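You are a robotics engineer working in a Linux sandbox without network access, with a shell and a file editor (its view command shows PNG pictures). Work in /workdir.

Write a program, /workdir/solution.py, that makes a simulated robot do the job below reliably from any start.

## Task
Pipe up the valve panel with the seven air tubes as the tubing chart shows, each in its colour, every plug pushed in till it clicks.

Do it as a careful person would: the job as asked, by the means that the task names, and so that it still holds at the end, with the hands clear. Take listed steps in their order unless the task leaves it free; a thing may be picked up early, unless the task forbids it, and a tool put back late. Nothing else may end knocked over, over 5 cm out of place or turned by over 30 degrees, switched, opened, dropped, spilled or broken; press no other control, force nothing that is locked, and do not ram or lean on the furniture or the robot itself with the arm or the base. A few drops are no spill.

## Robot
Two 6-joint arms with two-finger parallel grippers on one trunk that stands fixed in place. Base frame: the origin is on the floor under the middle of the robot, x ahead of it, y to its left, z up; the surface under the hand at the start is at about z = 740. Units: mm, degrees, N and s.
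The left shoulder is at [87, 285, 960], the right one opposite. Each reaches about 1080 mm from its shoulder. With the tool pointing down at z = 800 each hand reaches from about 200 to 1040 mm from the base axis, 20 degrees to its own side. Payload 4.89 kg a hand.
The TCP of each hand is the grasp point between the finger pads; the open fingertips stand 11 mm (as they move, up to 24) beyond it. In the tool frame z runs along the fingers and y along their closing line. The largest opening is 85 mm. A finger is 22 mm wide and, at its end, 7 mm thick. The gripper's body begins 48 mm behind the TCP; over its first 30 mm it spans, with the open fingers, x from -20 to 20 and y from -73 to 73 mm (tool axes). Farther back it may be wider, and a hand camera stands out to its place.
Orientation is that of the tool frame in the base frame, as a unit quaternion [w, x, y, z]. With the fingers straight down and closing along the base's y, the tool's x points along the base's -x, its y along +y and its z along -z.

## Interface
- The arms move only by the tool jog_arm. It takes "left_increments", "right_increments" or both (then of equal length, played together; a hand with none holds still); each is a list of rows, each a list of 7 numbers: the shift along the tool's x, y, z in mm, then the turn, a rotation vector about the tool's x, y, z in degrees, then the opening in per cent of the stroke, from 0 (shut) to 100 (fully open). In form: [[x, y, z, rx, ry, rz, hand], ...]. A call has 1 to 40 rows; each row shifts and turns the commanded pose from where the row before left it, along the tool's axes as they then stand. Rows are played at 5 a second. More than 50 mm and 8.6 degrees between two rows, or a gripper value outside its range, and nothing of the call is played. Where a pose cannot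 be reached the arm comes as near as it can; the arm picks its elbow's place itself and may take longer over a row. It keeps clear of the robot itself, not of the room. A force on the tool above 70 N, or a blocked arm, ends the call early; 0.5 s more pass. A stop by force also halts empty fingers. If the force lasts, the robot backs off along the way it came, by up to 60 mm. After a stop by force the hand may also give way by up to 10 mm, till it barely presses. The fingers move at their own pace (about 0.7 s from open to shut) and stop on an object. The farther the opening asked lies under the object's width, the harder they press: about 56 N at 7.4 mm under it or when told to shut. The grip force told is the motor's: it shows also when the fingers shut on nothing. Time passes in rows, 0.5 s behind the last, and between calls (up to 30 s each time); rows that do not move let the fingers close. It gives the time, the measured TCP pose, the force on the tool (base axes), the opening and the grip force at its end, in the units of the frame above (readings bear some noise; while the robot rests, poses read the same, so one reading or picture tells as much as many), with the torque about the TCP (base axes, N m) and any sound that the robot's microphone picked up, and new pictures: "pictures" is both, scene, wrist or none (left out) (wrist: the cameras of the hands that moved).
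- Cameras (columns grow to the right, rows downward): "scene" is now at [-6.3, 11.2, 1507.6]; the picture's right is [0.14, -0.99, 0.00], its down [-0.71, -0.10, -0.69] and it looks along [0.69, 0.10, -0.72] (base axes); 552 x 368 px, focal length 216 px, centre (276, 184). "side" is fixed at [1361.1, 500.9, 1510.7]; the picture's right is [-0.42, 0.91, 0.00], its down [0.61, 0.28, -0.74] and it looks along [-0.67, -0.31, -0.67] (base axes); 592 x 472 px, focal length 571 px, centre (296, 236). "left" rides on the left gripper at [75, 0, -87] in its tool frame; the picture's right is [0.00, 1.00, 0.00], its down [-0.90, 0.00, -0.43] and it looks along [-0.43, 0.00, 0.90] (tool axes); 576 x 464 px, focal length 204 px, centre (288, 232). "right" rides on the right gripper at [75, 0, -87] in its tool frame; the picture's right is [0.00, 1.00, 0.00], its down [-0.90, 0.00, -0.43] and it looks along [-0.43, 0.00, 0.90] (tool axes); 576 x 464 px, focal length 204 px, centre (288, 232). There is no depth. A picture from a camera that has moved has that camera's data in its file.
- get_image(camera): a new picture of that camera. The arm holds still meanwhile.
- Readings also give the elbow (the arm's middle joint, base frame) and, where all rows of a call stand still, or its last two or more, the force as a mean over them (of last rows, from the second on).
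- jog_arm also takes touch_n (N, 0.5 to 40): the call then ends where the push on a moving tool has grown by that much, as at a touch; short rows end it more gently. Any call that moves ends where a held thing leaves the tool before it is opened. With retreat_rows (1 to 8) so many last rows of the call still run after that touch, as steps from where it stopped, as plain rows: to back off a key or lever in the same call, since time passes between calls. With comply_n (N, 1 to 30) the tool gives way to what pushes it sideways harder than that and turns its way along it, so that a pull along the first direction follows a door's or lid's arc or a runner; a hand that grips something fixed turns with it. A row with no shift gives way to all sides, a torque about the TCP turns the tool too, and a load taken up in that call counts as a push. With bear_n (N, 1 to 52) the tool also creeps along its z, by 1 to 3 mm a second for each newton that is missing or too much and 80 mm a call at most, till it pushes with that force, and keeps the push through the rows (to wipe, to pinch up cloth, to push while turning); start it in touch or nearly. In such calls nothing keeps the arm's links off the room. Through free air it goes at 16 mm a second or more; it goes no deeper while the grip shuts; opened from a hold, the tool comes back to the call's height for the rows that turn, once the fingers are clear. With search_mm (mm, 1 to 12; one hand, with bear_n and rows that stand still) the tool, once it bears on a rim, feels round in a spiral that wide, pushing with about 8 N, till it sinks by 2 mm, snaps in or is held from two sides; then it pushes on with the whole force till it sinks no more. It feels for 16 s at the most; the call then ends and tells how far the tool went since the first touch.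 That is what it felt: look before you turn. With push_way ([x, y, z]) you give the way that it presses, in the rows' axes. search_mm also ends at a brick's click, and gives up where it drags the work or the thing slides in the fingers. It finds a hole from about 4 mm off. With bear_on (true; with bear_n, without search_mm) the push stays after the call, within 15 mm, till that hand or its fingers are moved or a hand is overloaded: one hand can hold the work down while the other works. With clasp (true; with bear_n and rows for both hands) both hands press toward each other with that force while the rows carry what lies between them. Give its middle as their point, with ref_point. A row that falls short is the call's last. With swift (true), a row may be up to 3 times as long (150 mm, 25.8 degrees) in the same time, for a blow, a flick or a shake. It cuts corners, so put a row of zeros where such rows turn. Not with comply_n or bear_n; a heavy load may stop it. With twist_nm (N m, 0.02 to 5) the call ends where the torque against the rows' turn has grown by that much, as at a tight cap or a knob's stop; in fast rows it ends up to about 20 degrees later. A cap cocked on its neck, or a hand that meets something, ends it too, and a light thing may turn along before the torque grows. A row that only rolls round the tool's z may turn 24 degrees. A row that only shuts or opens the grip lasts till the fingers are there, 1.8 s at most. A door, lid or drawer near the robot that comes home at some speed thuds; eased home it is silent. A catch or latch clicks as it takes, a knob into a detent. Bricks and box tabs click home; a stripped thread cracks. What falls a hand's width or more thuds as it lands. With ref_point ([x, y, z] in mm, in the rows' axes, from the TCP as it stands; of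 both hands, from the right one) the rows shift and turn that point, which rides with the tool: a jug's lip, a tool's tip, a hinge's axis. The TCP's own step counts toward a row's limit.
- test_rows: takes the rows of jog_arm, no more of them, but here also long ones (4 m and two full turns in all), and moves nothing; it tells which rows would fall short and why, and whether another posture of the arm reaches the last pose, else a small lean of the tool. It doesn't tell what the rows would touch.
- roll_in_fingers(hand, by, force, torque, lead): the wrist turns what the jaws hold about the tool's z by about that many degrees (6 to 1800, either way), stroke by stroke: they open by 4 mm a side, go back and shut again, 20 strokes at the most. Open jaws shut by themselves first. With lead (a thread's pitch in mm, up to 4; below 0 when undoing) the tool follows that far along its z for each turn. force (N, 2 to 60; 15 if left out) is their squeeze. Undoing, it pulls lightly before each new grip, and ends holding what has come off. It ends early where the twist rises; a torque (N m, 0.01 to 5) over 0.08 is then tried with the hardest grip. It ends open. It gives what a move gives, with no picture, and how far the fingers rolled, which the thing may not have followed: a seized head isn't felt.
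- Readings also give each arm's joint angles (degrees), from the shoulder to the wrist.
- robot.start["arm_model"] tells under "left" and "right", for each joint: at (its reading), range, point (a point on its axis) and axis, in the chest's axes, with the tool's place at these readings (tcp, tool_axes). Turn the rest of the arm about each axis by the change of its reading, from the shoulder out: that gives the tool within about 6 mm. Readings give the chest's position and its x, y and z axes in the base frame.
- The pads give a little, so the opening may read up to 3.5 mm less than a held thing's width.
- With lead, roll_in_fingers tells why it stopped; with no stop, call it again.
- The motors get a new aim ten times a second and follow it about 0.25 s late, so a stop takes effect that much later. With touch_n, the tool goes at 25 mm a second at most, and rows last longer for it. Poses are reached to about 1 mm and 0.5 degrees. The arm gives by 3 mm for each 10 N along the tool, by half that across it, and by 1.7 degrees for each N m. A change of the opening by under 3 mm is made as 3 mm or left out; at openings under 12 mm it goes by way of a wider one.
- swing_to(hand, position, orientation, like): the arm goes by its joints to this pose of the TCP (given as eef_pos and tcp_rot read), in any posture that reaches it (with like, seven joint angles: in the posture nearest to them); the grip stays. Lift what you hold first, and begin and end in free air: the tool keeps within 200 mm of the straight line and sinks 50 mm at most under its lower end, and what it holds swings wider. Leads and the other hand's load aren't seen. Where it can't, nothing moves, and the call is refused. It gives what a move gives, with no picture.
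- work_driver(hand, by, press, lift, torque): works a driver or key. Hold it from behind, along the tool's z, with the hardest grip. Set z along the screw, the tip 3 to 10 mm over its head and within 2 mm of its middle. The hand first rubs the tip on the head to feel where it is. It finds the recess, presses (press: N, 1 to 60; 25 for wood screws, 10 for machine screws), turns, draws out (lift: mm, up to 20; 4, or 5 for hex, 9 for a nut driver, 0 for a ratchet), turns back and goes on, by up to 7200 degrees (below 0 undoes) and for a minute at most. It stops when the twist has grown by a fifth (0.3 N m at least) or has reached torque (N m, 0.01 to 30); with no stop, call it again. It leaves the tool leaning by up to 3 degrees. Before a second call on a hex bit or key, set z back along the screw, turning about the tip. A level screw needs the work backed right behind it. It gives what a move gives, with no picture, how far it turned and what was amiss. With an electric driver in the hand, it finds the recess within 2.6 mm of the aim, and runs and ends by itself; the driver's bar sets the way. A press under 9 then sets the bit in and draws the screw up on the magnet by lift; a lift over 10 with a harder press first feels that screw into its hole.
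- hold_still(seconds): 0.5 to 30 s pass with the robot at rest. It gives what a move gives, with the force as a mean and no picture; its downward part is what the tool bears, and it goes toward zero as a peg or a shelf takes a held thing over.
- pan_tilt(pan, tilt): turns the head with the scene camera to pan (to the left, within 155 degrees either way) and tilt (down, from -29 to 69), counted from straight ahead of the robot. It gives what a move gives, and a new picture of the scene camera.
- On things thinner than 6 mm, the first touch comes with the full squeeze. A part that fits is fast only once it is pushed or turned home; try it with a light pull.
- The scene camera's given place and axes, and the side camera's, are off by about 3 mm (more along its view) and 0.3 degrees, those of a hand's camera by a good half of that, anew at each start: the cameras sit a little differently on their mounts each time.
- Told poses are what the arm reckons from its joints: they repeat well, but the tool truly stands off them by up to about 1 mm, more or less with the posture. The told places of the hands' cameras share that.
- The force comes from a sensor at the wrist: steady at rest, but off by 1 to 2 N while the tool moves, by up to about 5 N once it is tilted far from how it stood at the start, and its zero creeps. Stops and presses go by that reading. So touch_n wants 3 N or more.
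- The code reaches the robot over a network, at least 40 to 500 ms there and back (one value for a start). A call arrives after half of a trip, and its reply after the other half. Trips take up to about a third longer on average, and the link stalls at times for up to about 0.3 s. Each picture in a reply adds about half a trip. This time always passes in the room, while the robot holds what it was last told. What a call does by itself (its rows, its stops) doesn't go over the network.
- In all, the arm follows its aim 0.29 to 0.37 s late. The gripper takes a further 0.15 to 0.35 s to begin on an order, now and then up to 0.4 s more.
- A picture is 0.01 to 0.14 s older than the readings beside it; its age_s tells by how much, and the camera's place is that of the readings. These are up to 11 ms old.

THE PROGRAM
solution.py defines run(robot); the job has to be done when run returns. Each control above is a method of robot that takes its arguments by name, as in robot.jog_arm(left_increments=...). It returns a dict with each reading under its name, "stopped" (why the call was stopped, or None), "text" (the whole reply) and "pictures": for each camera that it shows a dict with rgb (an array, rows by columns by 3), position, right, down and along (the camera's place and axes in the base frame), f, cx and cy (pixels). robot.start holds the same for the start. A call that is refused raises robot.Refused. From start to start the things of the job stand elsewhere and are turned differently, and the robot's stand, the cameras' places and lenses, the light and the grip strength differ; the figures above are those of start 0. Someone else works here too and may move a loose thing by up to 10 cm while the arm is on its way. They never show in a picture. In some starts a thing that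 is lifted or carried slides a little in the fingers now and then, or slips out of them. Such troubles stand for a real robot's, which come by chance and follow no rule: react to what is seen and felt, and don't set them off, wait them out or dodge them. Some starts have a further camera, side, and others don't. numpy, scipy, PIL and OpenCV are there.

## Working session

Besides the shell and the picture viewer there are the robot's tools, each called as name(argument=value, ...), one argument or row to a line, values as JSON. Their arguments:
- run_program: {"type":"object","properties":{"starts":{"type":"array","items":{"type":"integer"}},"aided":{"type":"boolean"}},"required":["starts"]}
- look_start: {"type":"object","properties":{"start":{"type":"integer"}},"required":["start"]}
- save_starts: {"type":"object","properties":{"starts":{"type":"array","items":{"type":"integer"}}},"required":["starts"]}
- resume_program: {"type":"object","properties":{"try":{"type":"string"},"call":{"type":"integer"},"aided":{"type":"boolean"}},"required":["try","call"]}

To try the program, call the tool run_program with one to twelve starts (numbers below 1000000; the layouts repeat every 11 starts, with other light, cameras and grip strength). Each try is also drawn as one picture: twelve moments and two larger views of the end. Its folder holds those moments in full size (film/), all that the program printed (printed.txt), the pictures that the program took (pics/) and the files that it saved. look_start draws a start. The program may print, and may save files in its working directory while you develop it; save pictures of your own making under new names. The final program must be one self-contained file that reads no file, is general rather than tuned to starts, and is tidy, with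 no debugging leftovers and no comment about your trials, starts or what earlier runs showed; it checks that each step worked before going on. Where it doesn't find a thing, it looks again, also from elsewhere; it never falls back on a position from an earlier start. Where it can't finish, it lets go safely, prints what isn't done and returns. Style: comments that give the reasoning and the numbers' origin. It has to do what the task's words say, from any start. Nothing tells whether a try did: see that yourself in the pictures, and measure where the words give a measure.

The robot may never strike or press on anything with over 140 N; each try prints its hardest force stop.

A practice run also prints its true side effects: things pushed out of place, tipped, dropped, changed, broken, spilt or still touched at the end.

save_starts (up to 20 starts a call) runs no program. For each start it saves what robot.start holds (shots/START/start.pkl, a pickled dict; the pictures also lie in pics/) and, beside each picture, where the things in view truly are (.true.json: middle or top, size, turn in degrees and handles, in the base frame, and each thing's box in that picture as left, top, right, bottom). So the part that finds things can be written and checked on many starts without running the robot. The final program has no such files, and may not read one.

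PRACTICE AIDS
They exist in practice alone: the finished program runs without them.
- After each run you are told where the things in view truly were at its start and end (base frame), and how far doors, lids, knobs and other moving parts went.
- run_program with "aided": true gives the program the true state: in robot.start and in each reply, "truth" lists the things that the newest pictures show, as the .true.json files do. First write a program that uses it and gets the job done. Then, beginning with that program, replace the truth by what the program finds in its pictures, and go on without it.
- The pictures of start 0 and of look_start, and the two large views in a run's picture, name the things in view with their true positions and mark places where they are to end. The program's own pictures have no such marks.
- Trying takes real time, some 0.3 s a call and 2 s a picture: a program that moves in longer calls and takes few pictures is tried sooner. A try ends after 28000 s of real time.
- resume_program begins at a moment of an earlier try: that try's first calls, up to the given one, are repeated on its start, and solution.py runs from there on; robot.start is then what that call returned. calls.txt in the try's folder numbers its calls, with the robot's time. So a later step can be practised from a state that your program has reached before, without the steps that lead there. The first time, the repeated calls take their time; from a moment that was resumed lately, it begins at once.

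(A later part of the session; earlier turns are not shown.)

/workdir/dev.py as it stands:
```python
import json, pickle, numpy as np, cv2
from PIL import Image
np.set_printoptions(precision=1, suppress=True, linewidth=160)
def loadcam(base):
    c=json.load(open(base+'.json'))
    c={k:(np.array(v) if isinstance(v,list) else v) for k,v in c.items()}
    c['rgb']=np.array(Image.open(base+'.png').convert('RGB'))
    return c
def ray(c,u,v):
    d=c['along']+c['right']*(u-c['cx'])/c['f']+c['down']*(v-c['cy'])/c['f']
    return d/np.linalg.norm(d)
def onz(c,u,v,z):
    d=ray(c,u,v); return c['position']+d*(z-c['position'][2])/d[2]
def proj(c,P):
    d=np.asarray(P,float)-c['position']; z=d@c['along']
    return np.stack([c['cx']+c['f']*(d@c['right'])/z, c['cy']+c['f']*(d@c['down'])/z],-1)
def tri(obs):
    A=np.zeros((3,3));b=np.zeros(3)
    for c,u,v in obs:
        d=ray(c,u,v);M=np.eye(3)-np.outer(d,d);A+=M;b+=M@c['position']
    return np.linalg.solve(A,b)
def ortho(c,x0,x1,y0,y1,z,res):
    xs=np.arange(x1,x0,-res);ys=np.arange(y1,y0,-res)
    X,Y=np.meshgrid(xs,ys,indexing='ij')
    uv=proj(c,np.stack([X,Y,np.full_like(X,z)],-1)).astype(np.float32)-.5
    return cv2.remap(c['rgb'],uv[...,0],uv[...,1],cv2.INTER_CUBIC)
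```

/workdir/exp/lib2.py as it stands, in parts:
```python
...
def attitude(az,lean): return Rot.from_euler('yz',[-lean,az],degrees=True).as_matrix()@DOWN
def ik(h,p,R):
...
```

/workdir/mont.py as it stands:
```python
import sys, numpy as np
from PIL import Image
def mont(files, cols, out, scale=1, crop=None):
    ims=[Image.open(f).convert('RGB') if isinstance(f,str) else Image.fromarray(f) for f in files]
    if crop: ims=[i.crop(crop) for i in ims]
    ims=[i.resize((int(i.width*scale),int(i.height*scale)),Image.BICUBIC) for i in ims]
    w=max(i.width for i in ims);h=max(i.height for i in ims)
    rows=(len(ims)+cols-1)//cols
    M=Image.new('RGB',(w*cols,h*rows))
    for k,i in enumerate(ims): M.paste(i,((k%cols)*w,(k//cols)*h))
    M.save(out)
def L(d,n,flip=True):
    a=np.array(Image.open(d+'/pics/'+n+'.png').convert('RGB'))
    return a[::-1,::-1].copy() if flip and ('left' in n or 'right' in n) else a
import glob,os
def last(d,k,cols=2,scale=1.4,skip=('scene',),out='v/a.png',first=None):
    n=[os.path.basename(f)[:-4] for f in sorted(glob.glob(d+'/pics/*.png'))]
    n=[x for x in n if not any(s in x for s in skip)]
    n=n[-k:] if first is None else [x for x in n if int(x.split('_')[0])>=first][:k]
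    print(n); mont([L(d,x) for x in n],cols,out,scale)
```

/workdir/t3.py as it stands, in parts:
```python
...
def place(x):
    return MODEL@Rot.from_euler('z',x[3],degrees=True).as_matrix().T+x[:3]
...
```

View /workdir/v/b.png

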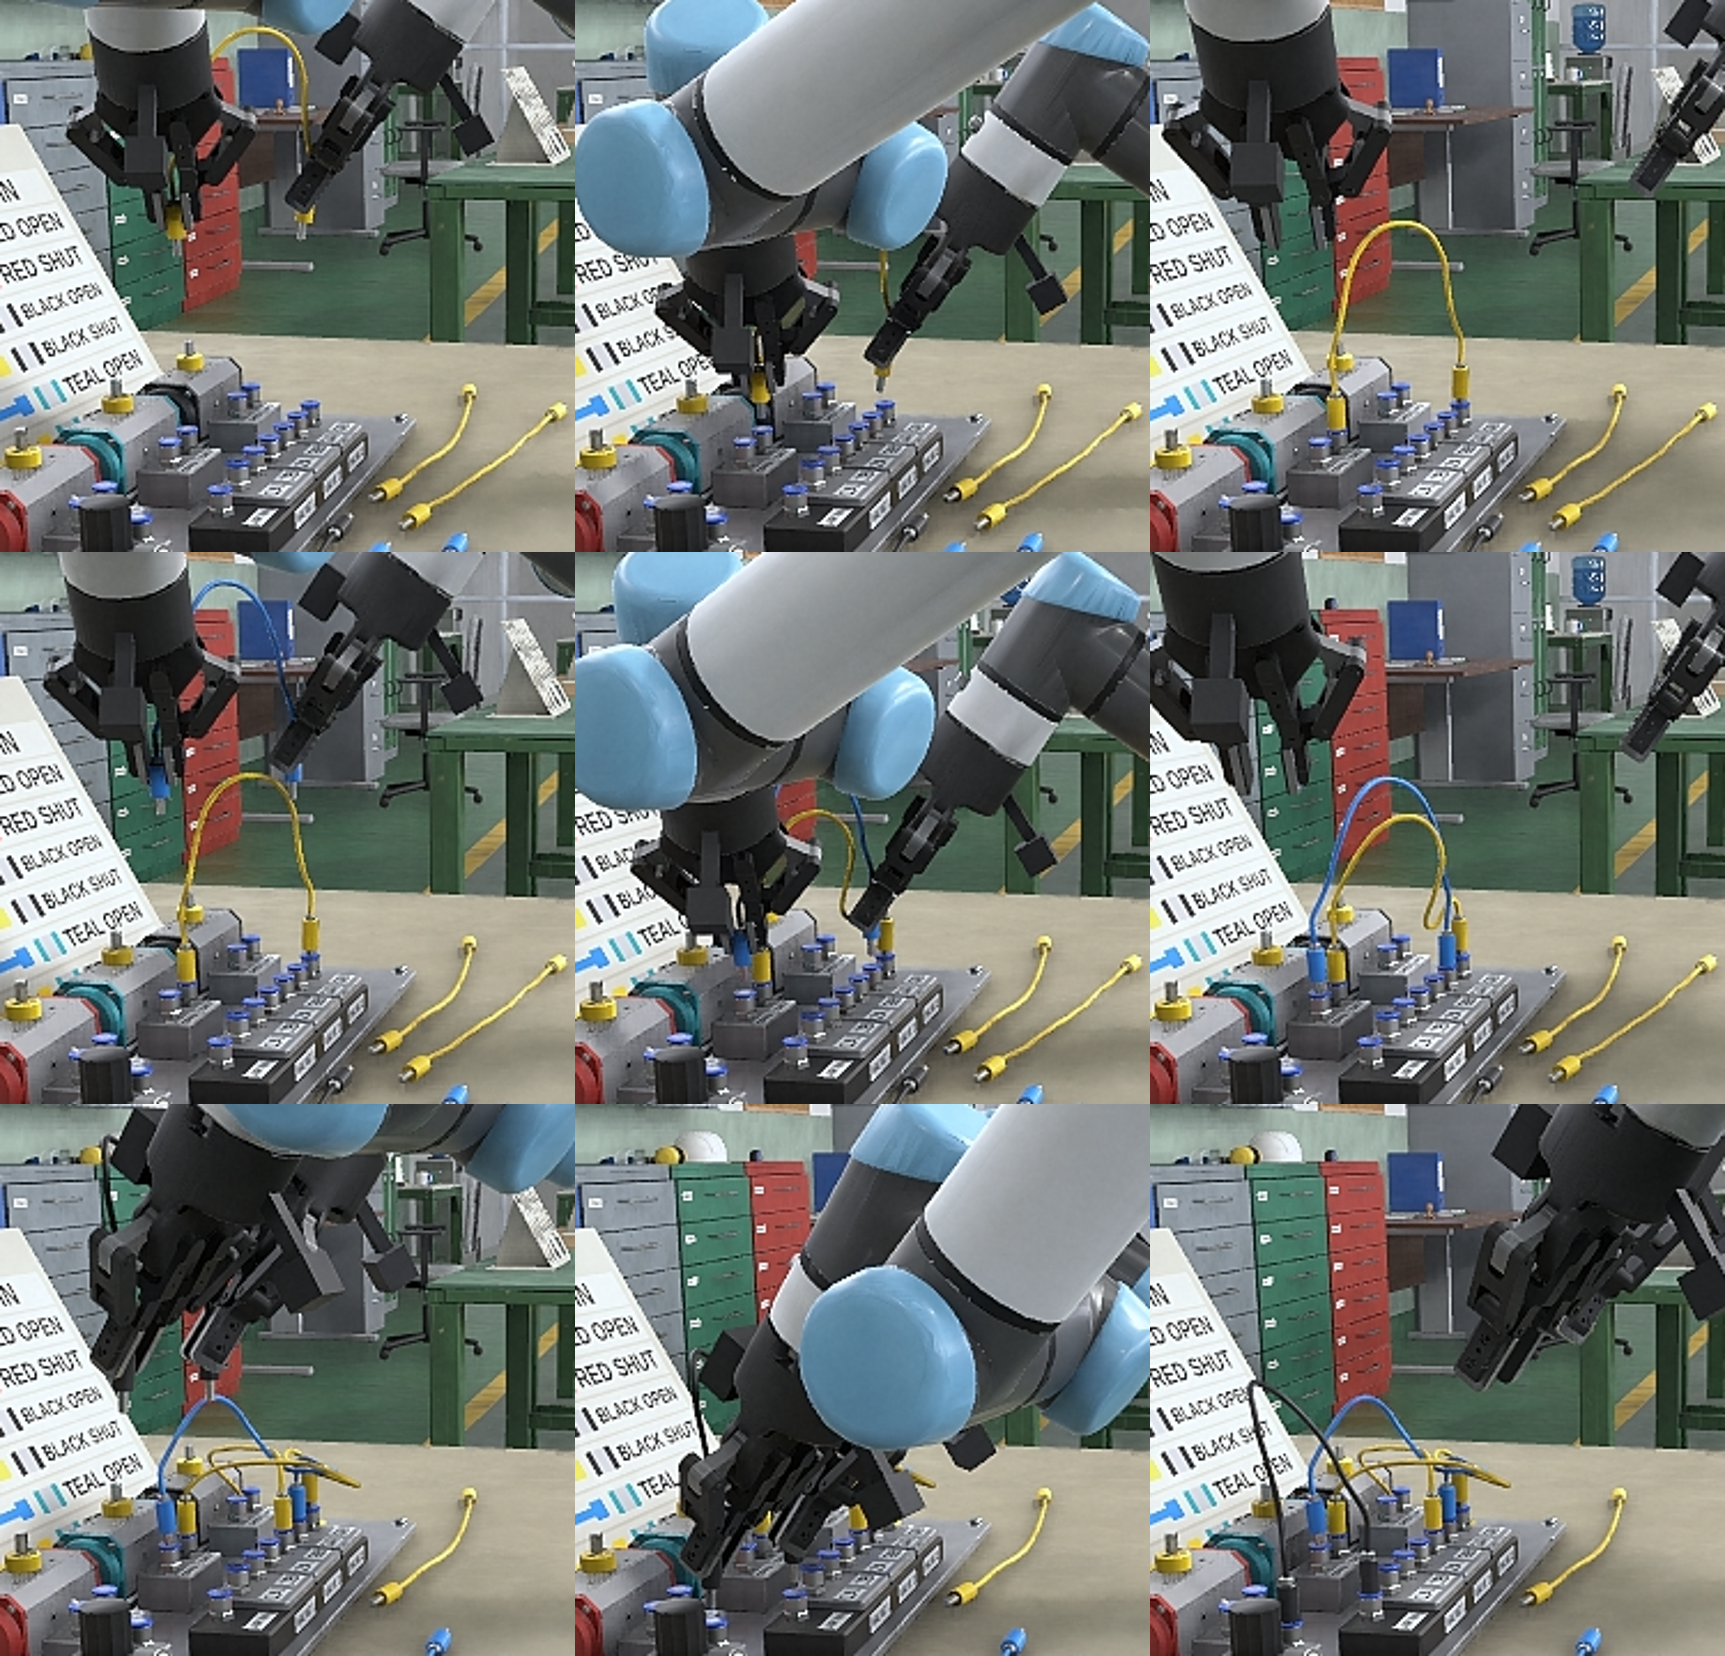

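```bash
cd /workdir; python -c "
import pickle
L=pickle.load(open('runs/009_start1/log.pkl','rb'))
for i in (2,26,29,96,100,101,105):
    o=L[i]; print(i,repr(o['text'][:1500])); print()
print(L[26].keys()); print({k:v for k,v in L[26]['pictures']['left'].items() if k!='rgb'})
"
cat > t7.py <<'E'
import sys; sys.path.insert(0,'exp')
from lib2 import *
PORT={'IN':(0,35,-8),'OUT':(24,112,-3.5),'RO':(70,95,-2),'RS':(70,61,-2),'TO':(70,-50,-2),'TS':(70,-84,-2),'BO':(70,-195,-2),'BS':(70,-229,-2)}
for i,n in enumerate(['1A','1B','2A','2B','3A','3B']): PORT[n]=(0,-34*i,0)
def D(h,O,port,az,L):
    R=attitude(az,L); d=np.array([np.sin(np.radians(L)),0,np.cos(np.radians(L))]); S=np.array([0,0,12])+8*d
    p=np.array([*O,797])+PORT[port]+Z*12-R@S
    return ik(h,p,R)[:3]
for h,port,azs in [('left','TS',(-30,-45,-60,-75)),('left','RS',(-45,-60,-75)),('left','2B',(-15,0,15)),('left','OUT',(-15,-30,-45)),('right','IN',(0,15,30)),('right','1A',(-15,0,15)),('right','3A',(-15,0,15)),('right','BO',(45,60,75))]:
    for O in ((838,-53),(838,147),(738,-53),(738,147)):
        print(h,port,O,' | '.join(f'az{az}: '+','.join('%d'%D(h,O,port,az,L)[0] for L in (35,42,48))+' j6 %d j7 %d'%D(h,O,port,az,35)[1:] for az in azs))
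E
python t7.py
```

```text
2 "time: 9.1\nleft_eef_pos: [587.6, 300.9, 979.9]\nleft_tcp_rot: [0.278, 0.364, 0.882, -0.114]\nleft_contact_force: [0.3, 0.2, -1.1]\nleft_ft_torque: [-0.13, -0.1, -0.02]\nleft_finger_gap: 60.3\nleft_gripper_force: 0.1\nleft_joint angles: [-15.3, 0.5, 0.0, 127.2, 146.9, 60.3, -55.0]\nleft_elbow: [66.0, 414.1, 1385.0]\nright_eef_pos: [721.1, -453.2, 762.5]\nright_tcp_rot: [-0.001, 0.798, -0.602, -0.003]\nright_contact_force: [0.1, -0.1, 0.8]\nright_ft_torque: [-0.02, 0.0, 0.01]\nright_finger_gap: 34.8\nright_gripper_force: 0.1\nright_joint angles: [-14.6, 40.2, 0.0, 95.3, 135.2, 89.8, -120.5]\nright_elbow: [327.0, -481.9, 1284.9]\nright joints allow a turn about the tool's z of: [290.0, -50.0]\nchest position: [0.0, -0.0, 959.9]\nchest axes: [[1.0, 0.0, 0.0], [0.0, 1.0, 0.0], [0.0, 0.0, 1.0]]\nhead pan, tilt: [0.1, 48.4]\nstopped in row 5 (right hand): the force on the tool changed by as much as was asked; the commanded pose now lies on the row's line, as far along as the tool got"

26 "time: 52.1\nleft_eef_pos: [805.2, -80.8, 823.5]\nleft_tcp_rot: [0.245, 0.58, 0.754, -0.185]\nleft_contact_force: [0.4, -2.3, 2.1]\nleft_ft_torque: [-0.28, -0.12, 0.0]\nleft_finger_gap: 12.7\nleft_gripper_force: 51.7\nleft_joint angles: [17.5, 57.4, 0.0, 64.3, 143.0, 60.5, -52.0]\nleft_elbow: [399.1, 305.1, 1189.0]\nright_eef_pos: [730.3, -173.4, 851.0]\nright_tcp_rot: [0.3, -0.085, 0.95, 0.024]\nright_contact_force: [-0.6, 1.9, 0.5]\nright_ft_torque: [-0.26, -0.04, -0.2]\nright_finger_gap: 12.7\nright_gripper_force: 52.0\nright_joint angles: [9.3, 35.4, 0.0, 107.9, 178.5, 89.8, -0.8]\nright_elbow: [301.9, -373.2, 1305.9]\nleft joints allow a turn about the tool's z of: [120.0, -220.0]\nchest position: [0.0, -0.1, 959.9]\nchest axes: [[1.0, 0.0, 0.0], [0.0, 1.0,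 0.0001], [0.0, -0.0001, 1.0]]\nhead pan, tilt: [0.1, 48.4]\nheard: snap\nstopped in row 7 (left hand): the force on the tool changed by as much as was asked; the commanded pose now lies on the row's line, as far along as the tool got"

29 "time: 62.4\nleft_eef_pos: [805.4, -81.1, 823.6]\nleft_tcp_rot: [0.24, 0.578, 0.758, -0.183]\nleft_contact_force: [-2.8, 0.8, 2.1]\nleft_mean force: [2.1, -3.11, 1.16]\nleft_ft_torque: [-0.15, 0.09, -0.04]\nleft_finger_gap: 12.7\nleft_gripper_force: 51.7\nleft_joint angles: [17.7, 57.4, 0.0, 63.8, 142.2, 61.0, -51.6]\nleft_elbow: [398.9, 305.0, 1188.9]\nright_eef_pos: [729.8, -173.6, 832.6]\nright_tcp_rot: [0.3, -0.072, 0.951, 0.015]\nright_contact_force: [2.1, 2.4, 0.4]\nright_mean force: [-2.27, 0.31, 9.59]\nright_ft_torque: [-0.21, -0.11, -0.17]\nright_finger_gap: 12.7\nright_gripper_force: 52.1\nright_joint angles: [9.9, 37.6, 0.0, 107.9, 180.4, 91.5, 0.7]\nright_elbow: [314.0, -369.1, 1297.2]\nright joints allow a turn about the tool's z of: [170.0, -170.0]\nthe right tool went since the first touch: [-0.3, -0.1, -9.3]\nchest position: [-0.1, -0.0, 959.9]\nchest axes: [[1.0, 0.0002, 0.0001], [-0.0002, 1.0, 0.0], [-0.0001, 0.0, 1.0]]\nhead pan, tilt: [0.0, 48.4]\nstopped in row 3 (right hand): it sank and bears again, or is held from two sides; the commanded pose is now the measured one"

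96 "time: 198.2\nleft_eef_pos: [659.3, -86.3, 905.0]\nleft_tcp_rot: [0.316, 0.136, 0.937, -0.058]\nleft_contact_force: [21.3, -7.2, -10.8]\nleft_ft_torque: [-0.48, -0.35, -0.43]\nleft_finger_gap: 22.1\nleft_gripper_force: 0.1\nleft_joint angles: [33.1, 37.7, 0.0, 93.5, 168.0, 98.7, 13.7]\nleft_elbow: [273.8, 272.2, 1295.9]\nright_eef_pos: [771.5, -334.9, 912.1]\nright_tcp_rot: [0.25, -0.546, 0.781, 0.174]\nright_contact_force: [0.2, 0.4, 1.1]\nright_ft_torque: [-0.16, 0.05, -0.03]\nright_finger_gap: 21.6\nright_gripper_force: 0.1\nright_joint angles: [-15.6, 31.8, 0.0, 91.8, 126.9, 54.7, -84.6]\nright_elbow: [277.1, -474.1, 1321.1]\nleft joints allow a turn about the tool's z of: [190.0, -160.0]\nright joints allow a turn about the tool's z of: [260.0, -90.0]\nchest position: [0.5, -0.3, 959.9]\nchest axes: [[1.0, 0.0, -0.0007], [0.0, 1.0, 0.0003], [0.0007, -0.0003, 1.0]]\nhead pan, tilt: [0.1, 48.4]\nstops so far: 1, the hardest at 93 N\nstopped in row 10 (left hand): the force on the tool passed its limit at 93 N (the readings are from after the stop); the commanded pose is now the measured one"

100 "time: 212.7\nleft_eef_pos: [638.8, 66.7, 845.7]\nleft_tcp_rot: [0.193, 0.455, 0.863, -0.099]\nleft_contact_force: [0.4, -0.4, -1.0]\nleft_ft_torque: [-0.04, -0.01, 0.0]\nleft_finger_gap: 35.6\nleft_gripper_force: 0.0\nleft_joint angles: [14.2, 30.6, 0.0, 108.0, 158.2, 73.9, -38.6]\nleft_elbow: [267.9, 359.9, 1325.9]\nright_eef_pos: [755.0, -331.1, 918.6]\nright_tcp_rot: [0.252, -0.531, 0.791, 0.171]\nright_contact_force: [0.2, 0.9, 1.2]\nright_ft_torque: [-0.22, 0.04, -0.05]\nright_finger_gap: 59.5\nright_gripper_force: 0.1\nright_joint angles: [-15.7, 29.2, 0.0, 95.5, 129.2, 54.8, -82.0]\nright_elbow: [261.9, -468.9, 1330.9]\nleft joints allow a turn about the tool's z of: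 [130.0, -210.0]\nchest position: [-0.1, -0.0, 959.9]\nchest axes: [[1.0, 0.0, 0.0], [0.0, 1.0, 0.0], [0.0, 0.0, 1.0]]\nhead pan, tilt: [0.1, 48.4]\nstops so far: 3, the hardest at 116 N"

101 "time: 221.7\nleft_eef_pos: [615.0, 179.6, 814.1]\nleft_tcp_rot: [0.096, 0.577, 0.808, -0.072]\nleft_contact_force: [0.1, 0.3, -1.2]\nleft_ft_torque: [-0.1, -0.03, 0.03]\nleft_finger_gap: 35.6\nleft_gripper_force: 0.1\nleft_joint angles: [5.4, 27.6, 0.0, 111.7, 144.9, 77.3, -65.1]\nleft_elbow: [256.0, 395.0, 1336.9]\nright_eef_pos: [755.0, -331.2, 918.7]\nright_tcp_rot: [0.252, -0.531, 0.791, 0.171]\nright_contact_force: [-0.3, 1.0, 1.2]\nright_ft_torque: [-0.24, 0.0, -0.08]\nright_finger_gap: 59.5\nright_gripper_force: 0.0\nright_joint angles: [-15.7, 29.2, 0.0, 95.5, 129.2, 54.8, -82.0]\nright_elbow: [261.9, -468.9, 1330.9]\nleft joints allow a turn about the tool's z of: [110.0, -240.0]\nchest position: [-0.1, -0.0, 959.9]\nchest axes: [[1.0, 0.0, 0.0], [0.0, 1.0, 0.0], [0.0, 0.0, 1.0]]\nhead pan, tilt: [0.0, 48.4]\nstops so far: 3, the hardest at 116 N"

105 "time: 237.5\nleft_eef_pos: [581.0, 314.9, 822.0]\nleft_tcp_rot: [-0.01, 0.719, 0.695, 0.009]\nleft_contact_force: [-0.1, 1.1, -1.8]\nleft_ft_torque: [-0.15, -0.02, 0.02]\nleft_finger_gap: 0.0\nleft_gripper_force: 41.6\nleft_joint angles: [-2.5, 21.3, 0.0, 116.8, 138.1, 91.5, -94.4]\nleft_elbow: [215.1, 420.0, 1356.0]\nright_eef_pos: [755.0, -331.2, 918.6]\nright_tcp_rot: [0.252, -0.531, 0.791, 0.171]\nright_contact_force: [-0.1, 1.3, 1.1]\nright_ft_torque: [-0.26, 0.01, -0.08]\nright_finger_gap: 59.5\nright_gripper_force: 0.1\nright_joint angles: [-15.7, 29.2, 0.0, 95.5, 129.2, 54.7, -82.0]\nright_elbow: [261.9, -468.9, 1330.9]\nleft joints allow a turn about the tool's z of: [80.0, -270.0]\nchest position: [-0.1, -0.0, 959.9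]\nchest axes: [[1.0, 0.0, 0.0], [0.0, 1.0, 0.0], [0.0, 0.0, 1.0]]\nhead pan, tilt: [0.1, 48.4]\nstops so far: 3, the hardest at 116 N\nstopped in row 4 (left hand): the held thing left the tool; the commanded pose is now the measured one"

dict_keys(['stopped', 'text', 'time', 'left_eef_pos', 'left_tcp_rot', 'left_contact_force', 'left_ft_torque', 'left_finger_gap', 'left_gripper_force', 'left_joint angles', 'left_elbow', 'right_eef_pos', 'right_tcp_rot', 'right_contact_force', 'right_ft_torque', 'right_finger_gap', 'right_gripper_force', 'right_joint angles', 'right_elbow', "left joints allow a turn about the tool's z of", 'chest position', 'chest axes', 'head pan, tilt', 'heard', 'stopped in row 7 (left hand)', 'truth', 'pictures'])
{'position': array([776.6,  26.8, 850.4]), 'right': array([0.9661, 0.2582, 0.0048]), 'down': array([ 0.1199, -0.4648,  0.8773]), 'along': array([ 0.2288, -0.847 , -0.4801]), 'f': 204.5, 'cx': 288.0, 'cy': 232.0, 'age_s': 0.041}
left TS (838, -53) az-30: 776,760,749 j6 87 j7 4 | az-45: 778,761,751 j6 77 j7 18 | az-60: 788,773,763 j6 68 j7 34 | az-75: 808,794,786 j6 61 j7 50
left TS (838, 147) az-30: 680,663,653 j6 79 j7 15 | az-45: 688,672,662 j6 70 j7 30 | az-60: 705,691,682 j6 62 j7 47 | az-75: 731,720,712 j6 57 j7 65
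left TS (738, -53) az-30: 694,678,668 j6 88 j7 1 | az-45: 693,676,666 j6 78 j7 16 | az-60: 702,686,676 j6 69 j7 31 | az-75: 720,705,697 j6 62 j7 48
left TS (738, 147) az-30: 587,570,559 j6 80 j7 13 | az-45: 593,576,566 j6 70 j7 29 | az-60: 609,594,584 j6 63 j7 46 | az-75: 634,622,613 j6 57 j7 64
left RS (838, -53) az-45: 709,693,682 j6 72 j7 27 | az-60: 724,709,700 j6 64 j7 43 | az-75: 748,736,728 j6 58 j7 60
left RS (838, 147) az-45: 650,635,626 j6 65 j7 41 | az-60: 673,660,651 j6 59 j7 58 | az-75: 704,695,689 j6 55 j7 77
left RS (738, -53) az-45: 617,600,590 j6 73 j7 25 | az-60: 630,615,605 j6 64 j7 41 | az-75: 653,640,631 j6 58 j7 59
left RS (738, 147) az-45: 550,534,524 j6 65 j7 41 | az-60: 572,558,549 j6 58 j7 59 | az-75: 604,594,587 j6 55 j7 77
left 2B (838, -53) az-15: 739,725,716 j6 99 j7 -13 | az0: 757,745,739 j6 108 j7 -28 | az15: 782,774,769 j6 116 j7 -44
left 2B (838, 147) az-15: 626,610,600 j6 91 j7 -1 | az0: 639,625,617 j6 101 j7 -16 | az15: 660,649,643 j6 110 j7 -32
left 2B (738, -53) az-15: 664,650,642 j6 101 j7 -16 | az0: 684,673,668 j6 110 j7 -32 | az15: 711,704,700 j6 117 j7 -48
left 2B (738, 147) az-15: 538,522,513 j6 92 j7 -4 | az0: 553,540,533 j6 103 j7 -19 | az15: 575,566,561 j6 112 j7 -35
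left OUT (838, -53) az-15: 641,625,615 j6 90 j7 0 | az-30: 639,622,611 j6 80 j7 14 | az-45: 646,629,619 j6 70 j7 29
left OUT (838, 147) az-15: 576,559,548 j6 80 j7 13 | az-30: 581,565,555 j6 71 j7 28 | az-45: 597,581,572 j6 63 j7 45
left OUT (738, -53) az-15: 551,535,526 j6 91 j7 -2 | az-30: 546,529,519 j6 81 j7 12 | az-45: 552,535,525 j6 71 j7 28
left OUT (738, 147) az-15: 475,458,448 j6 80 j7 13 | az-30: 480,463,452 j6 70 j7 29 | az-45: 495,479,469 j6 62 j7 46
right IN (838, -53) az0: 653,640,632 j6 102 j7 18 | az15: 639,624,614 j6 92 j7 3 | az30: 635,618,608 j6 82 j7 -11
right IN (838, 147) az0: 776,764,758 j6 109 j7 29 | az15: 757,743,734 j6 99 j7 14 | az30: 746,730,720 j6 89 j7 0
right IN (738, -53) az0: 568,556,550 j6 104 j7 21 | az15: 553,537,529 j6 94 j7 5 | az30: 545,529,519 j6 83 j7 -9
right IN (738, 147) az0: 704,694,688 j6 111 j7 33 | az15: 683,670,662 j6 102 j7 17 | az30: 670,655,645 j6 92 j7 3
right 1A (838, -53) az-15: 655,644,639 j6 110 j7 31 | az0: 635,621,613 j6 101 j7 16 | az15: 622,606,596 j6 90 j7 1
right 1A (838, 147) az-15: 777,768,764 j6 115 j7 44 | az0: 752,740,734 j6 108 j7 27 | az15: 734,719,711 j6 98 j7 12
right 1A (738, -53) az-15: 571,561,556 j6 111 j7 34 | az0: 548,535,528 j6 102 j7 18 | az15: 533,517,508 j6 92 j7 3
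right 1A (738, 147) az-15: 705,698,694 j6 117 j7 48 | az0: 679,667,662 j6 110 j7 31 | az15: 658,644,636 j6 100 j7 16
right 3A (838, -53) az-15: 593,581,574 j6 104 j7 22 | az0: 577,562,553 j6 94 j7 7 | az15: 570,553,542 j6 84 j7 -7
right 3A (838, 147) az-15: 691,681,676 j6 112 j7 36 | az0: 669,655,648 j6 103 j7 20 | az15: 654,638,629 j6 93 j7 5
right 3A (738, -53) az-15: 500,488,482 j6 105 j7 24 | az0: 482,467,458 j6 95 j7 8 | az15: 472,455,445 j6 84 j7 -7
right 3A (738, 147) az-15: 610,601,597 j6 114 j7 39 | az0: 586,574,567 j6 105 j7 23 | az15: 569,554,545 j6 95 j7 7
right BO (838, -53) az45: 645,630,620 j6 63 j7 -44 | az60: 669,656,648 j6 58 j7 -62 | az75: 702,694,688 j6 55 j7 -80
right BO (838, 147) az45: 694,677,667 j6 70 j7 -29 | az60: 710,696,687 j6 63 j7 -46 | az75: 736,724,716 j6 57 j7 -63
right BO (738, -53) az45: 543,527,518 j6 63 j7 -45 | az60: 567,554,545 j6 57 j7 -63 | az75: 601,592,586 j6 55 j7 -81
right BO (738, 147) az45: 599,582,572 j6 71 j7 -28 | az60: 614,599,590 j6 63 j7 -45 | az75: 639,626,618 j6 58 j7 -62
```

```bash
cd /workdir; python -c "
from dev import *
from mont import mont
O=[(788,147),(738,-3),(738,-53),(788,147),(738,-3),(838,-53),(838,97),(788,47),(788,47),(838,97),(838,147)]
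ims=[]
for i,o in enumerate(O):
    a=ortho(loadcam(f'shots/{i}/pics/000_left'),o[0]-320,o[0]+20,o[1]-40,o[1]+520,744,1.3)
    b=ortho(loadcam(f'shots/{i}/pics/000_right'),o[0]-320,o[0]+20,o[1]-580,o[1]-40,744,1.3)
    ims.append(np.concatenate([a,b],1))
mont(ims,2,'v/a.png')"
```

```text
(no output)
```

View /workdir/v/a.png

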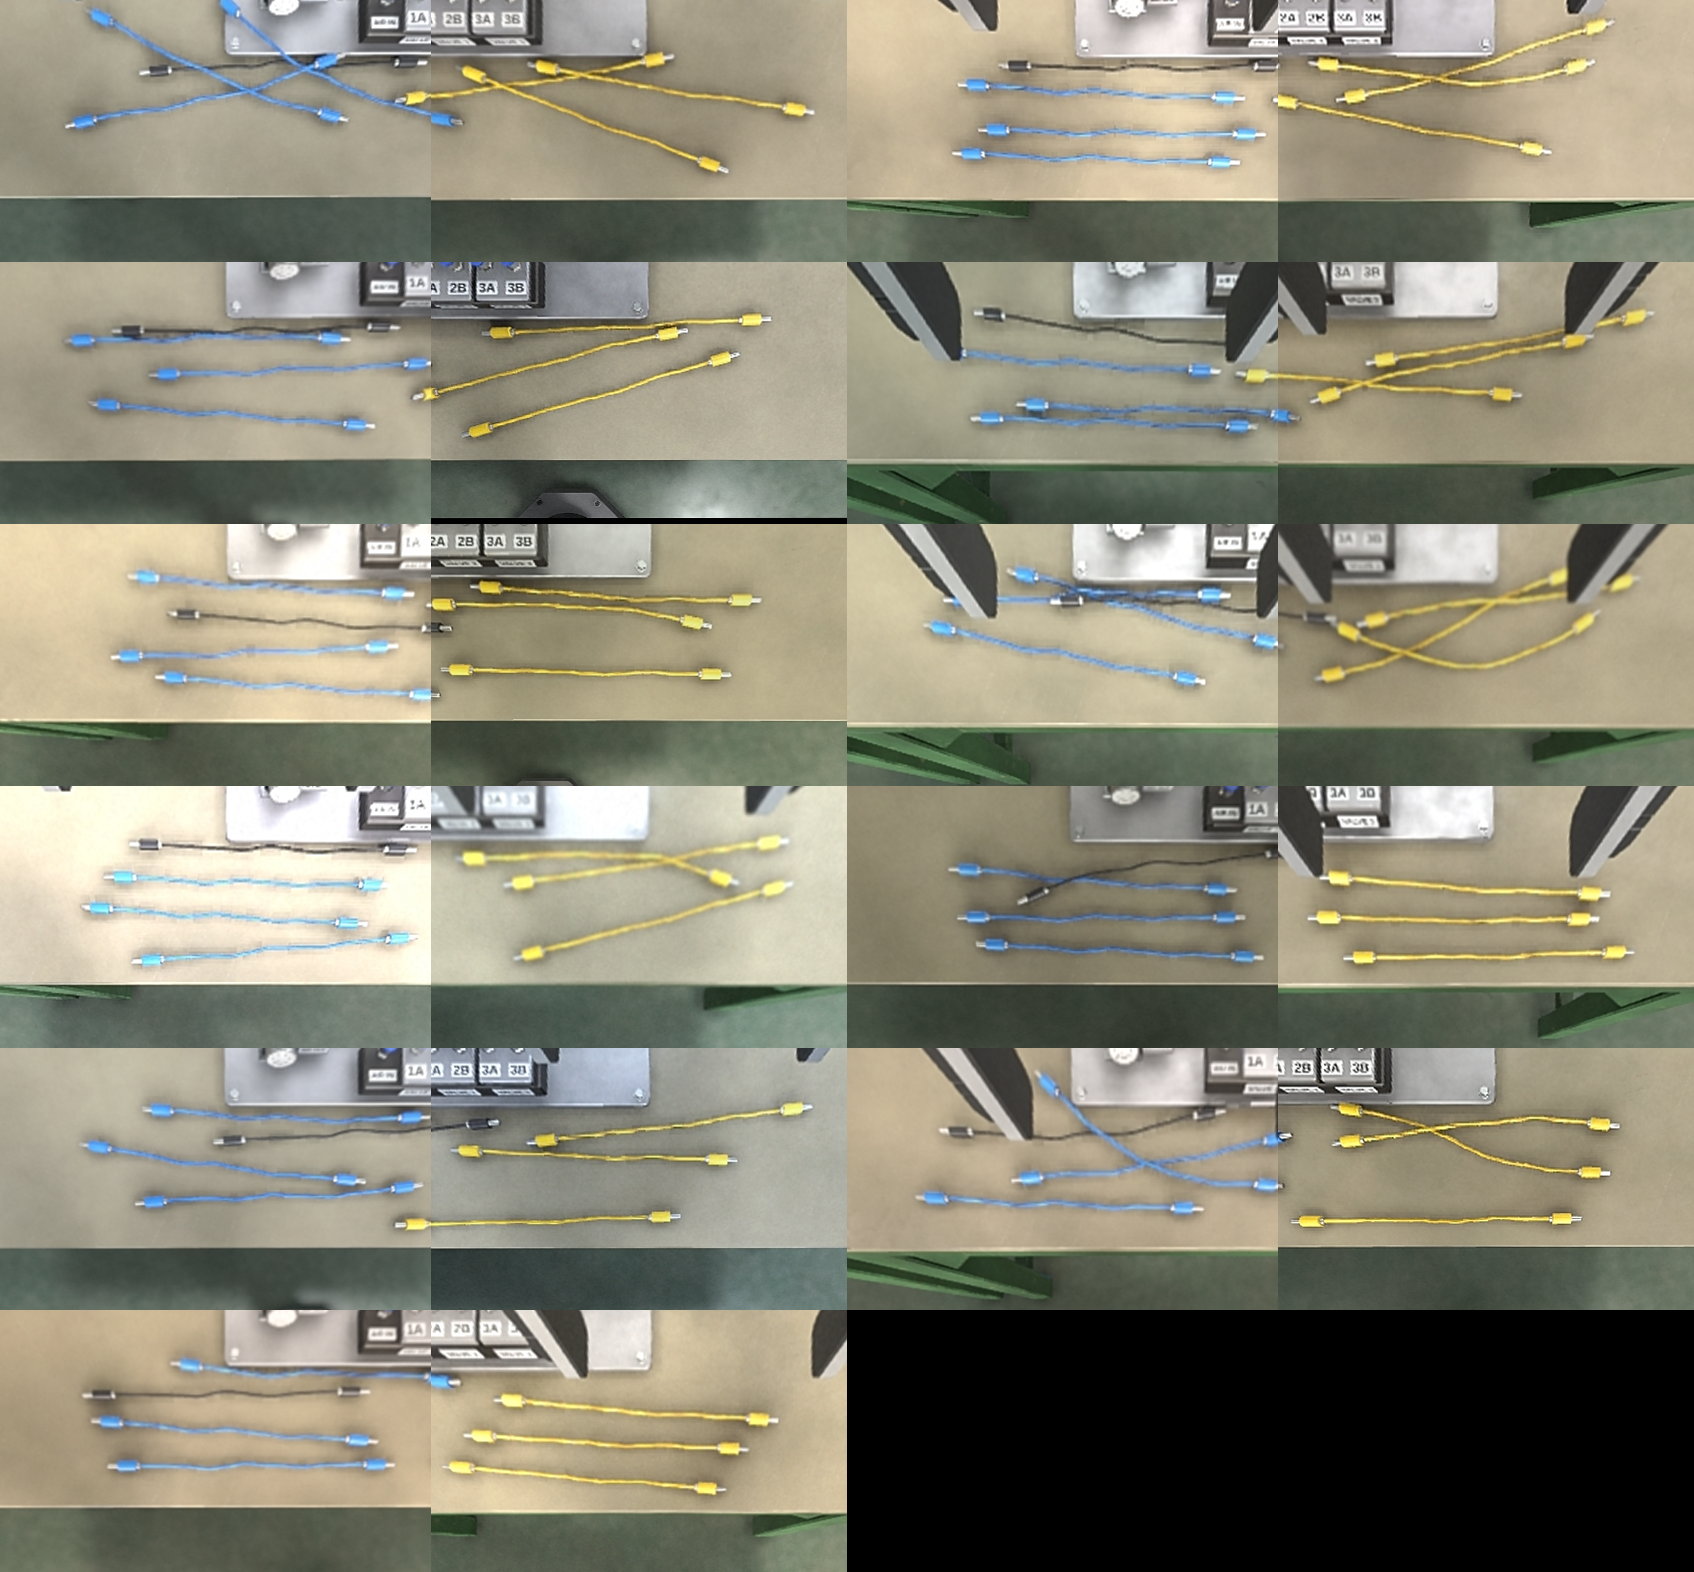

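```bash
cd /workdir; mkdir -p src; cat > src/a_head.py <<'E'
"""Pipe up the valve panel with its seven air tubes.

Plan. The plugs lie flat but go in from above, and a tube that hangs from one
end presents its other plug upright, ready to be taken. So for each tube one
hand lifts a plug off the table, the other takes the plug that hangs below, the
two trade heights, and the first hand takes its own plug anew, now upright too.
Both hands then carry the tube to its two ports, find both holes, and only then
push the plugs home. Whatever slips on the way is taken again by the same steps.

Units are mm, degrees and N. All finding is done with the two hand cameras.
"""
import cv2
import numpy as np
from scipy.optimize import least_squares
from scipy.spatial.transform import Rotation

X, Y, Z = np.eye(3)
HANDS = ("left", "right")
SIDE = {"left": 1, "right": -1}
OTHER = {"left": "right", "right": "left"}

# The panel's build, measured from pictures: the top of each port's blue collar
# from that of port 1A (x to the back, y to the left, z up). Where the panel
# stands is found anew every time.
PORTS = {
    "AIR OUT": (24, 112, -3.5), "AIR IN": (0, 35, -8),
    "1A": (0, 0, 0), "1B": (0, -34, 0), "2A": (0, -68, 0),
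    "2B": (0, -102, 0), "3A": (0, -136, 0), "3B": (0, -170, 0),
    "RED OPEN": (70, 95, -2), "RED SHUT": (70, 61, -2),
    "TEAL OPEN": (70, -50, -2), "TEAL SHUT": (70, -84, -2),
    "BLACK OPEN": (70, -195, -2), "BLACK SHUT": (70, -229, -2),
}
MODEL = np.array(list(PORTS.values()), float)
TABLE = -57                      # the table top, in the panel's frame
TABLE_ABOUT = 740                # its height in the base frame, as told
PLATE = (-51, 159, -326, 228)    # x and y span of the base plate, 8 mm thick
FITTINGS = (-48, 159, -250, 185)  # the part of it that the fittings stand on
TABLE_EDGE = -290                # the table's front edge

# A plug: a steel stem, then the coloured sleeve that the fingers hold.
STEM, HALF_SLEEVE, SLEEVE_RADIUS = 14, 12, 6.5
E
cat > src/b_geom.py <<'E'


# ---------------------------------------------------------------- geometry

def unit(v):
    return v / np.linalg.norm(v, axis=-1, keepdims=True)


def heading(azimuth):
    """Level unit vector(s) that many degrees to the left of straight ahead."""
    a = np.radians(azimuth)
    return np.stack([np.cos(a), np.sin(a), np.zeros_like(a)], -1)


def azimuth_of(v):
    return float(np.degrees(np.arctan2(v[1], v[0])))


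def wrap(angle):
    return (angle + 180) % 360 - 180


def attitude(azimuth, lean):
    """Tool axes with the fingers leaning from straight down toward the azimuth.

    The jaws close on a level line, and the camera trails below the hand, from
    where it sees a held plug's stem and the port under it.
    """
    turn = Rotation.from_euler("yz", [-lean, azimuth], degrees=True).as_matrix()
    return turn @ np.diag([-1.0, 1.0, -1.0])


def grid(*axes):
    return np.stack(np.meshgrid(*axes, indexing="ij"), -1).reshape(-1, len(axes))


class Panel:
    """The panel's frame: origin on port 1A, turned by yaw about the vertical."""

    def __init__(self, origin, yaw):
        self.origin, self.yaw = np.array(origin, float), float(yaw)
        self.axes = np.stack([heading(self.yaw), heading(self.yaw + 90), Z], 1)

    def to_base(self, local):
        return np.asarray(local, float) @ self.axes.T + self.origin

    def to_local(self, points):
        return (points - self.origin) @ self.axes

    def port(self, name):
        return self.to_base(PORTS[name])

    def outside(self, points, span):
        """Level distance of points from a rectangle of the panel; below 0 inside."""
        p = self.to_local(points)
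        return np.max([span[0] - p[..., 0], p[..., 0] - span[1],
                       span[2] - p[..., 1], p[..., 1] - span[3]], axis=0)
E
cat > src/c_vision.py <<'E'


# ------------------------------------------------------------------ vision

class View:
    """One picture of a hand camera, with the camera's place."""

    def __init__(self, picture, mount=np.zeros(6)):
        self.picture = picture
        self.rgb = np.asarray(picture["rgb"], np.float32)
        self.maps = {}
        self.remount(mount)

    def remount(self, mount):
        """Correct the told place by a shift and a turn in the camera's own axes."""
        told = np.array([self.picture[k] for k in ("right", "down", "along")], float).T
        self.position = np.array(self.picture["position"], float) + told @ mount[:3]
        self.axes = told @ Rotation.from_rotvec(np.radians(mount[3:])).as_matrix()

    def project(self, points):
        q = (points - self.position) @ self.axes
        centre = np.array([self.picture["cx"], self.picture["cy"]])
        return centre + self.picture["f"] * q[..., :2] / np.maximum(q[..., 2:], 1)

    def likeness(self, kind):
        """Per pixel, from 0 to 1, how much it looks like a tube of that colour.

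        Ratios keep this apart from exposure and shade: blue and yellow plastic
        give 0.45 to 0.65, the beige table and the grey metal under 0.2. Black is
        about a third as bright as the table. For collars it is the plain excess
        of blue, which a dark bore lacks however blurred it is.
        """
        if kind not in self.maps:
            r, g, b = cv2.split(cv2.GaussianBlur(self.rgb, (0, 0), 0.6))
            if kind == "collar":
                value = (b - r) / 130
            elif kind == "blue":
                value = ((b - r) / (b + r + 10) - 0.10) / 0.35
            elif kind == "yellow":
                value = ((np.minimum(r, g) - b) / (np.minimum(r, g) + b + 10) - 0.17) / 0.33
            else:
                bright = np.maximum(np.maximum(r, g), b)
                # The picture's upper half is free of the gripper.
                value = (0.75 - bright / np.percentile(bright[:len(bright) // 2], 65)) / 0.4
            self.maps[kind] = np.clip(value, 0, 1.5 if kind == "collar" else 1).astype(np.float32)
        return self.maps[kind]

    def sample(self, kind, points):
        """Likeness at the places where these points show; 0 outside the picture."""
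        image = self.likeness(kind)
        u, v = np.moveaxis(self.project(points) - 0.5, -1, 0)
        inside = (u >= 0) & (v >= 0) & (u < image.shape[1] - 1) & (v < image.shape[0] - 1)
        u, v = u * inside, v * inside
        i, j = v.astype(int), u.astype(int)
        s, t = u - j, v - i
        return inside * ((image[i, j] * (1 - s) + image[i, j + 1] * s) * (1 - t)
                         + (image[i + 1, j] * (1 - s) + image[i + 1, j + 1] * s) * t)

    def on_circle(self, kind, centres, radius):
        """Likeness round level circles, twelve values for each centre."""
        return self.sample(kind, centres[..., None, :] + radius * heading(np.arange(0, 360, 30)))


def find_panel(views):
    """Rough place of the panel from its pattern of 14 blue dots, or None."""
    step = 3
    xs, ys = np.arange(400, 1200, step), np.arange(-700, 700, step)
    points = grid(xs, ys, [TABLE_ABOUT - TABLE - 3]).astype(float)
    dots = np.zeros((len(xs), len(ys)), np.float32)
    for view in views:
        top = view.sample("collar", points).reshape(dots.shape).astype(np.float32)
        spot = cv2.GaussianBlur(top, (0, 0), 4 / step) - cv2.GaussianBlur(top, (0, 0), 12 / step)
        # The cap keeps a few strong blots (plugs, the chart) from outweighing the pattern.
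        dots = np.maximum(dots, np.clip(spot / 0.15, 0, 1))
    dots = cv2.GaussianBlur(dots, (0, 0), 1)
    best_score, best = 0, None
    for yaw in np.arange(-30, 31, 1.0):
        shifts = np.round(Panel((0, 0, 0), yaw).to_base(MODEL)[:, :2] / step).astype(int)
        score = np.mean([np.roll(dots, -shift, (0, 1)) for shift in shifts], axis=0)
        i, j = np.unravel_index(score.argmax(), score.shape)
        if score[i, j] > best_score:
            best_score, best = score[i, j], Panel((xs[i], ys[j], TABLE_ABOUT - TABLE), yaw)
    DEBUG("coarse", best_score, best.origin, best.yaw)
    return best if best_score > 0.5 else None


def find_collar(view, near, reach):
    """The middle of the free collar within reach of a point, at its height, or None.

    A collar is a blue ring from 4 to 8 mm round a grey bore. The bore is the mark
    to go by, as the ring's outside is drawn out by its wall in a slanting view.
    """
    centre = near
    for span, step in ((reach, 0.75), (0.8, 0.1)):
        offsets = np.arange(-span, span + 0.01, step)
        centres = centre + grid(offsets, offsets, [0])
        ring = view.on_circle("collar", centres, 5.6)
        bore = view.on_circle("collar", centres, 2.6).mean(-1)
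        best = np.argmax(ring.mean(-1) - bore)
        centre = centres[best]
    middle = view.sample("collar", centre)
    # A ring that is blue all round is neither partly hidden nor a piece of tube.
    whole = ring[best].min() > max(0.25, 0.45 * ring[best].max())
    return centre if whole and middle < 0.7 * ring[best].mean() else None


def calibrate(views, panel):
    """Fit the panel's place and the camera's mount to the collars that views show.

    Returns (panel, mount), or None if too few collars agree. The mount is held
    near its told place by the stated scatter of about 2 mm and 0.2 degrees.
    """
    x = np.r_[panel.origin, panel.yaw, np.zeros(6)]

    def misses(x):
        ports = Panel(x[:3], x[3]).to_base(MODEL)
        out = []
        for view, (indices, pixels) in zip(views, seen):
            view.remount(x[4:])
            out.append((view.project(ports[indices]) - pixels).ravel())
        return np.concatenate(out + [x[4:7] * 0.3 / 2, x[7:] * 0.3 / 0.2])

    for reach in (9, 3):
        seen = []
        for view in views:
            view.remount(x[4:])
            found = [find_collar(view, p, reach) for p in Panel(x[:3], x[3]).to_base(MODEL)]
            indices = [i for i, p in enumerate(found) if p is not None]
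            seen.append((indices, view.project(np.reshape([found[i] for i in indices], (-1, 3)))))
        if sum(len(indices) for indices, _ in seen) < 16:
            return None
        x = least_squares(misses, x, loss="soft_l1", f_scale=0.3).x
    DEBUG("calib", [len(i) for i, _ in seen], x, np.median(np.abs(misses(x))))
    return (Panel(x[:3], x[3]), x[4:]) if np.median(np.abs(misses(x))) < 0.7 else None


def outline(view, centres, axes, grow):
    """Points on the outline of sleeves (grown by so many mm) as the view sees them."""
    sight = unit(centres - view.position)
    across = unit(np.cross(axes, sight))
    # Of each end's rim, the half that shows farthest from the middle is the outline.
    outward = np.cross(axes, across) * np.sign(np.sum(axes * sight, -1, keepdims=True) + 1e-9)
    t, a = np.linspace(-0.85, 0.85, 7), np.radians([35, 60, 90, 120, 145])
    along = np.r_[t, t, np.ones(5), -np.ones(5)] * (HALF_SLEEVE + grow)
    side = np.r_[np.ones(7), -np.ones(7), np.cos(a), np.cos(a)] * (SLEEVE_RADIUS + grow)
    rim = np.r_[np.zeros(14), np.sin(a), -np.sin(a)] * (SLEEVE_RADIUS + grow)
    return (centres[:, None] + along[:, None] * axes[:, None]
            + side[:, None] * across[:, None] + rim[:, None] * outward[:, None])


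def sleeve_match(views, colour, centres, axes, band):
    """How well sleeves so placed fit: colour just inside the outline, none just outside."""
    return np.mean([(view.sample(colour, outline(view, centres, axes, -band))
                     - view.sample(colour, outline(view, centres, axes, band))).mean(-1)
                    for view in views], axis=0)


def refine_sleeve(views, colour, centre, axis, shifts, tilts):
    """Climb to the best fit, moving along shifts and tilting the axis toward tilts."""
    shifts, tilts = np.reshape(shifts, (-1, 3)), np.reshape(tilts, (-1, 3))
    moves = grid(*[(0, -1, 1)] * (len(shifts) + len(tilts)))
    for step, band in ((1.5, 2.5), (0.7, 1.6), (0.3, 1.3), (0.12, 1.3)):
        for _ in range(8):
            centres = centre + step * moves[:, :len(shifts)] @ shifts
            axes = unit(axis + step / HALF_SLEEVE * moves[:, len(shifts):] @ tilts)
            best = sleeve_match(views, colour, centres, axes, band).argmax()
            centre, axis = centres[best], axes[best]
            if best == 0:
                break
    return centre, axis


def find_sleeves(views, colour, points, directions, shifts):
    """Sleeves near any of these points and directions: (match, centre, axis), best first."""
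    for view in views:
        # A sleeve is 13 mm thick and a tube 4: only a sleeve covers this cross.
        cross = 3.5 * np.array([view.axes[:, 0], view.axes[:, 1], -view.axes[:, 0], -view.axes[:, 1]])
        points = points[view.sample(colour, points) > 0.6]
        points = points[view.sample(colour, points[:, None] + cross).min(-1) > 0.35]
    if not len(points):
        return []
    scores = np.array([sleeve_match(views, colour, points, np.tile(d, (len(points), 1)), 3)
                       for d in directions])
    left, found = scores.max(0), []
    while left.max() > 0.4 and len(found) < 12:
        best = left.argmax()
        axis = directions[scores[:, best].argmax()]
        tilts = [X, Y] if len(shifts) == 3 else np.cross(Z, axis)
        centre, axis = refine_sleeve(views, colour, points[best], axis, shifts, tilts)
        left[np.linalg.norm(points - points[best], axis=1) < HALF_SLEEVE] = 0
        if all(np.linalg.norm(centre - c) > 9 for _, c, _ in found):
            found.append((sleeve_match(views, colour, centre[None], axis[None], 2.5)[0], centre, axis))
    return sorted(found, key=lambda sleeve: -sleeve[0])


def tube_beyond(view, colour, centre, way):
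    """How clearly a tube runs on from a sleeve's end that way (past its 4 mm steel ring)."""
    across = unit(np.cross(way, centre - view.position))
    places = centre + np.arange(18, 26, 2)[:, None, None] * way + np.arange(-3, 4)[:, None] * across
    return view.sample(colour, places).max(1).mean()


def find_hanging(views, colour, near, reach):
    """The plug that hangs within reach of a point: (centre, axis toward its tip), or None."""
    offsets = np.arange(-reach, reach + 1, 3.0)
    points = near + grid(offsets, offsets, offsets)
    points = points[points[:, 2] > TABLE_ABOUT + 35]        # not those on the table
    directions = unit(np.r_[[-Z], 0.3 * heading(np.arange(0, 360, 60)) - Z,
                            0.7 * heading(np.arange(0, 360, 30)) - Z])
    for match, centre, axis in find_sleeves(views, colour, points, directions, [X, Y, Z]):
        DEBUG("hanging", round(match, 2), centre, axis * 57.3, [tube_beyond(v, colour, centre, -axis) for v in views])
        if match > 0.6:
            return centre, axis
    return None
E
cat > tp.py <<'E'
import sys
exec(''.join(open('src/'+f).read() for f in ('a_head.py','b_geom.py','c_vision.py')))
from dev import loadcam
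import pickle, time, json, glob
np.set_printoptions(precision=2,suppress=True,linewidth=170)
def DEBUG(*a): print('   ',*a)
E
cat > t8.py <<'E'
from tp import *
for i in range(11):
    t=time.time(); find_panel([View(loadcam(f'shots/{i}/pics/000_{n}')) for n in ('left','right')]); 
print(time.time()-t)
L=pickle.load(open('runs/009_start1/log.pkl','rb'))
for h,idx in (('left',[0,6,7,9,21,23]),('right',[15,18,21,23])):
    vs=[View(L[i]['pictures'][h]) for i in idx]
    t=time.time(); r=calibrate(vs,Panel((735,0,797),1)); print(time.time()-t)
s=pickle.load(open('shots/1/start.pkl','rb')); print(s['arm_model']['left'])
E
python t8.py
```

```text
    coarse 0.993995 [790. 152. 797.] 0.0
    coarse 0.8489931 [736.  -4. 797.] 1.0
    coarse 0.9960381 [739. -52. 797.] 0.0
    coarse 0.7431717 [787. 146. 797.] 1.0
    coarse 0.9058862 [739.  -4. 797.] 0.0
    coarse 0.81812775 [832. -58. 797.] 1.0
    coarse 0.9299831 [838. 101. 797.] 0.0
    coarse 0.99223614 [787.  50. 797.] 1.0
    coarse 0.9889361 [787.  47. 797.] 0.0
    coarse 0.8458909 [835.  98. 797.] 2.0
    coarse 0.91514605 [838. 149. 797.] 0.0
0.11425948143005371
0.1591050624847412
    calib [0, 0, 13, 4] [735.84  -3.31 798.83   0.23   0.     0.    -0.    -0.08  -0.06  -0.11] 0.06082751489552152
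0.16463184356689453
{'at': [14.01, 6.09, 0.0, 98.61, 104.67, 89.98, 13.94], 'range': [[-170.0, 170.0], [-95.0, 112.0], [0.0, 0.0], [2.0, 164.0], [-66.0, 273.0], [-170.0, 170.0], [-175.0, 175.0]], 'point': [[60.0, 420.0, 0.0], [26.6, 286.1, 0.0], [26.6, 286.1, 0.0], [102.1, 402.3, 422.6], [469.9, 310.5, 323.1], [439.2, 187.2, 323.1], [536.1, 163.0, 223.0]], 'axis': [[0.0, 0.0, -1.0], [0.2422, 0.9702, 0.0], [0.0, 0.0, 0.0], [0.2422, 0.9702, 0.0], [-0.2422, -0.9702, 0.0], [0.9702, -0.2422, -0.0007], [0.0007, 0.0002, 1.0]], 'slides': [False, False, False, False, False, False, False], 'tcp': [536.0, 163.0, 81.0], 'tool_axes': [[-1.0, 0.0013, 0.0007], [0.0012, 1.0, -0.0002], [-0.0007, -0.0002, -1.0]]}
```

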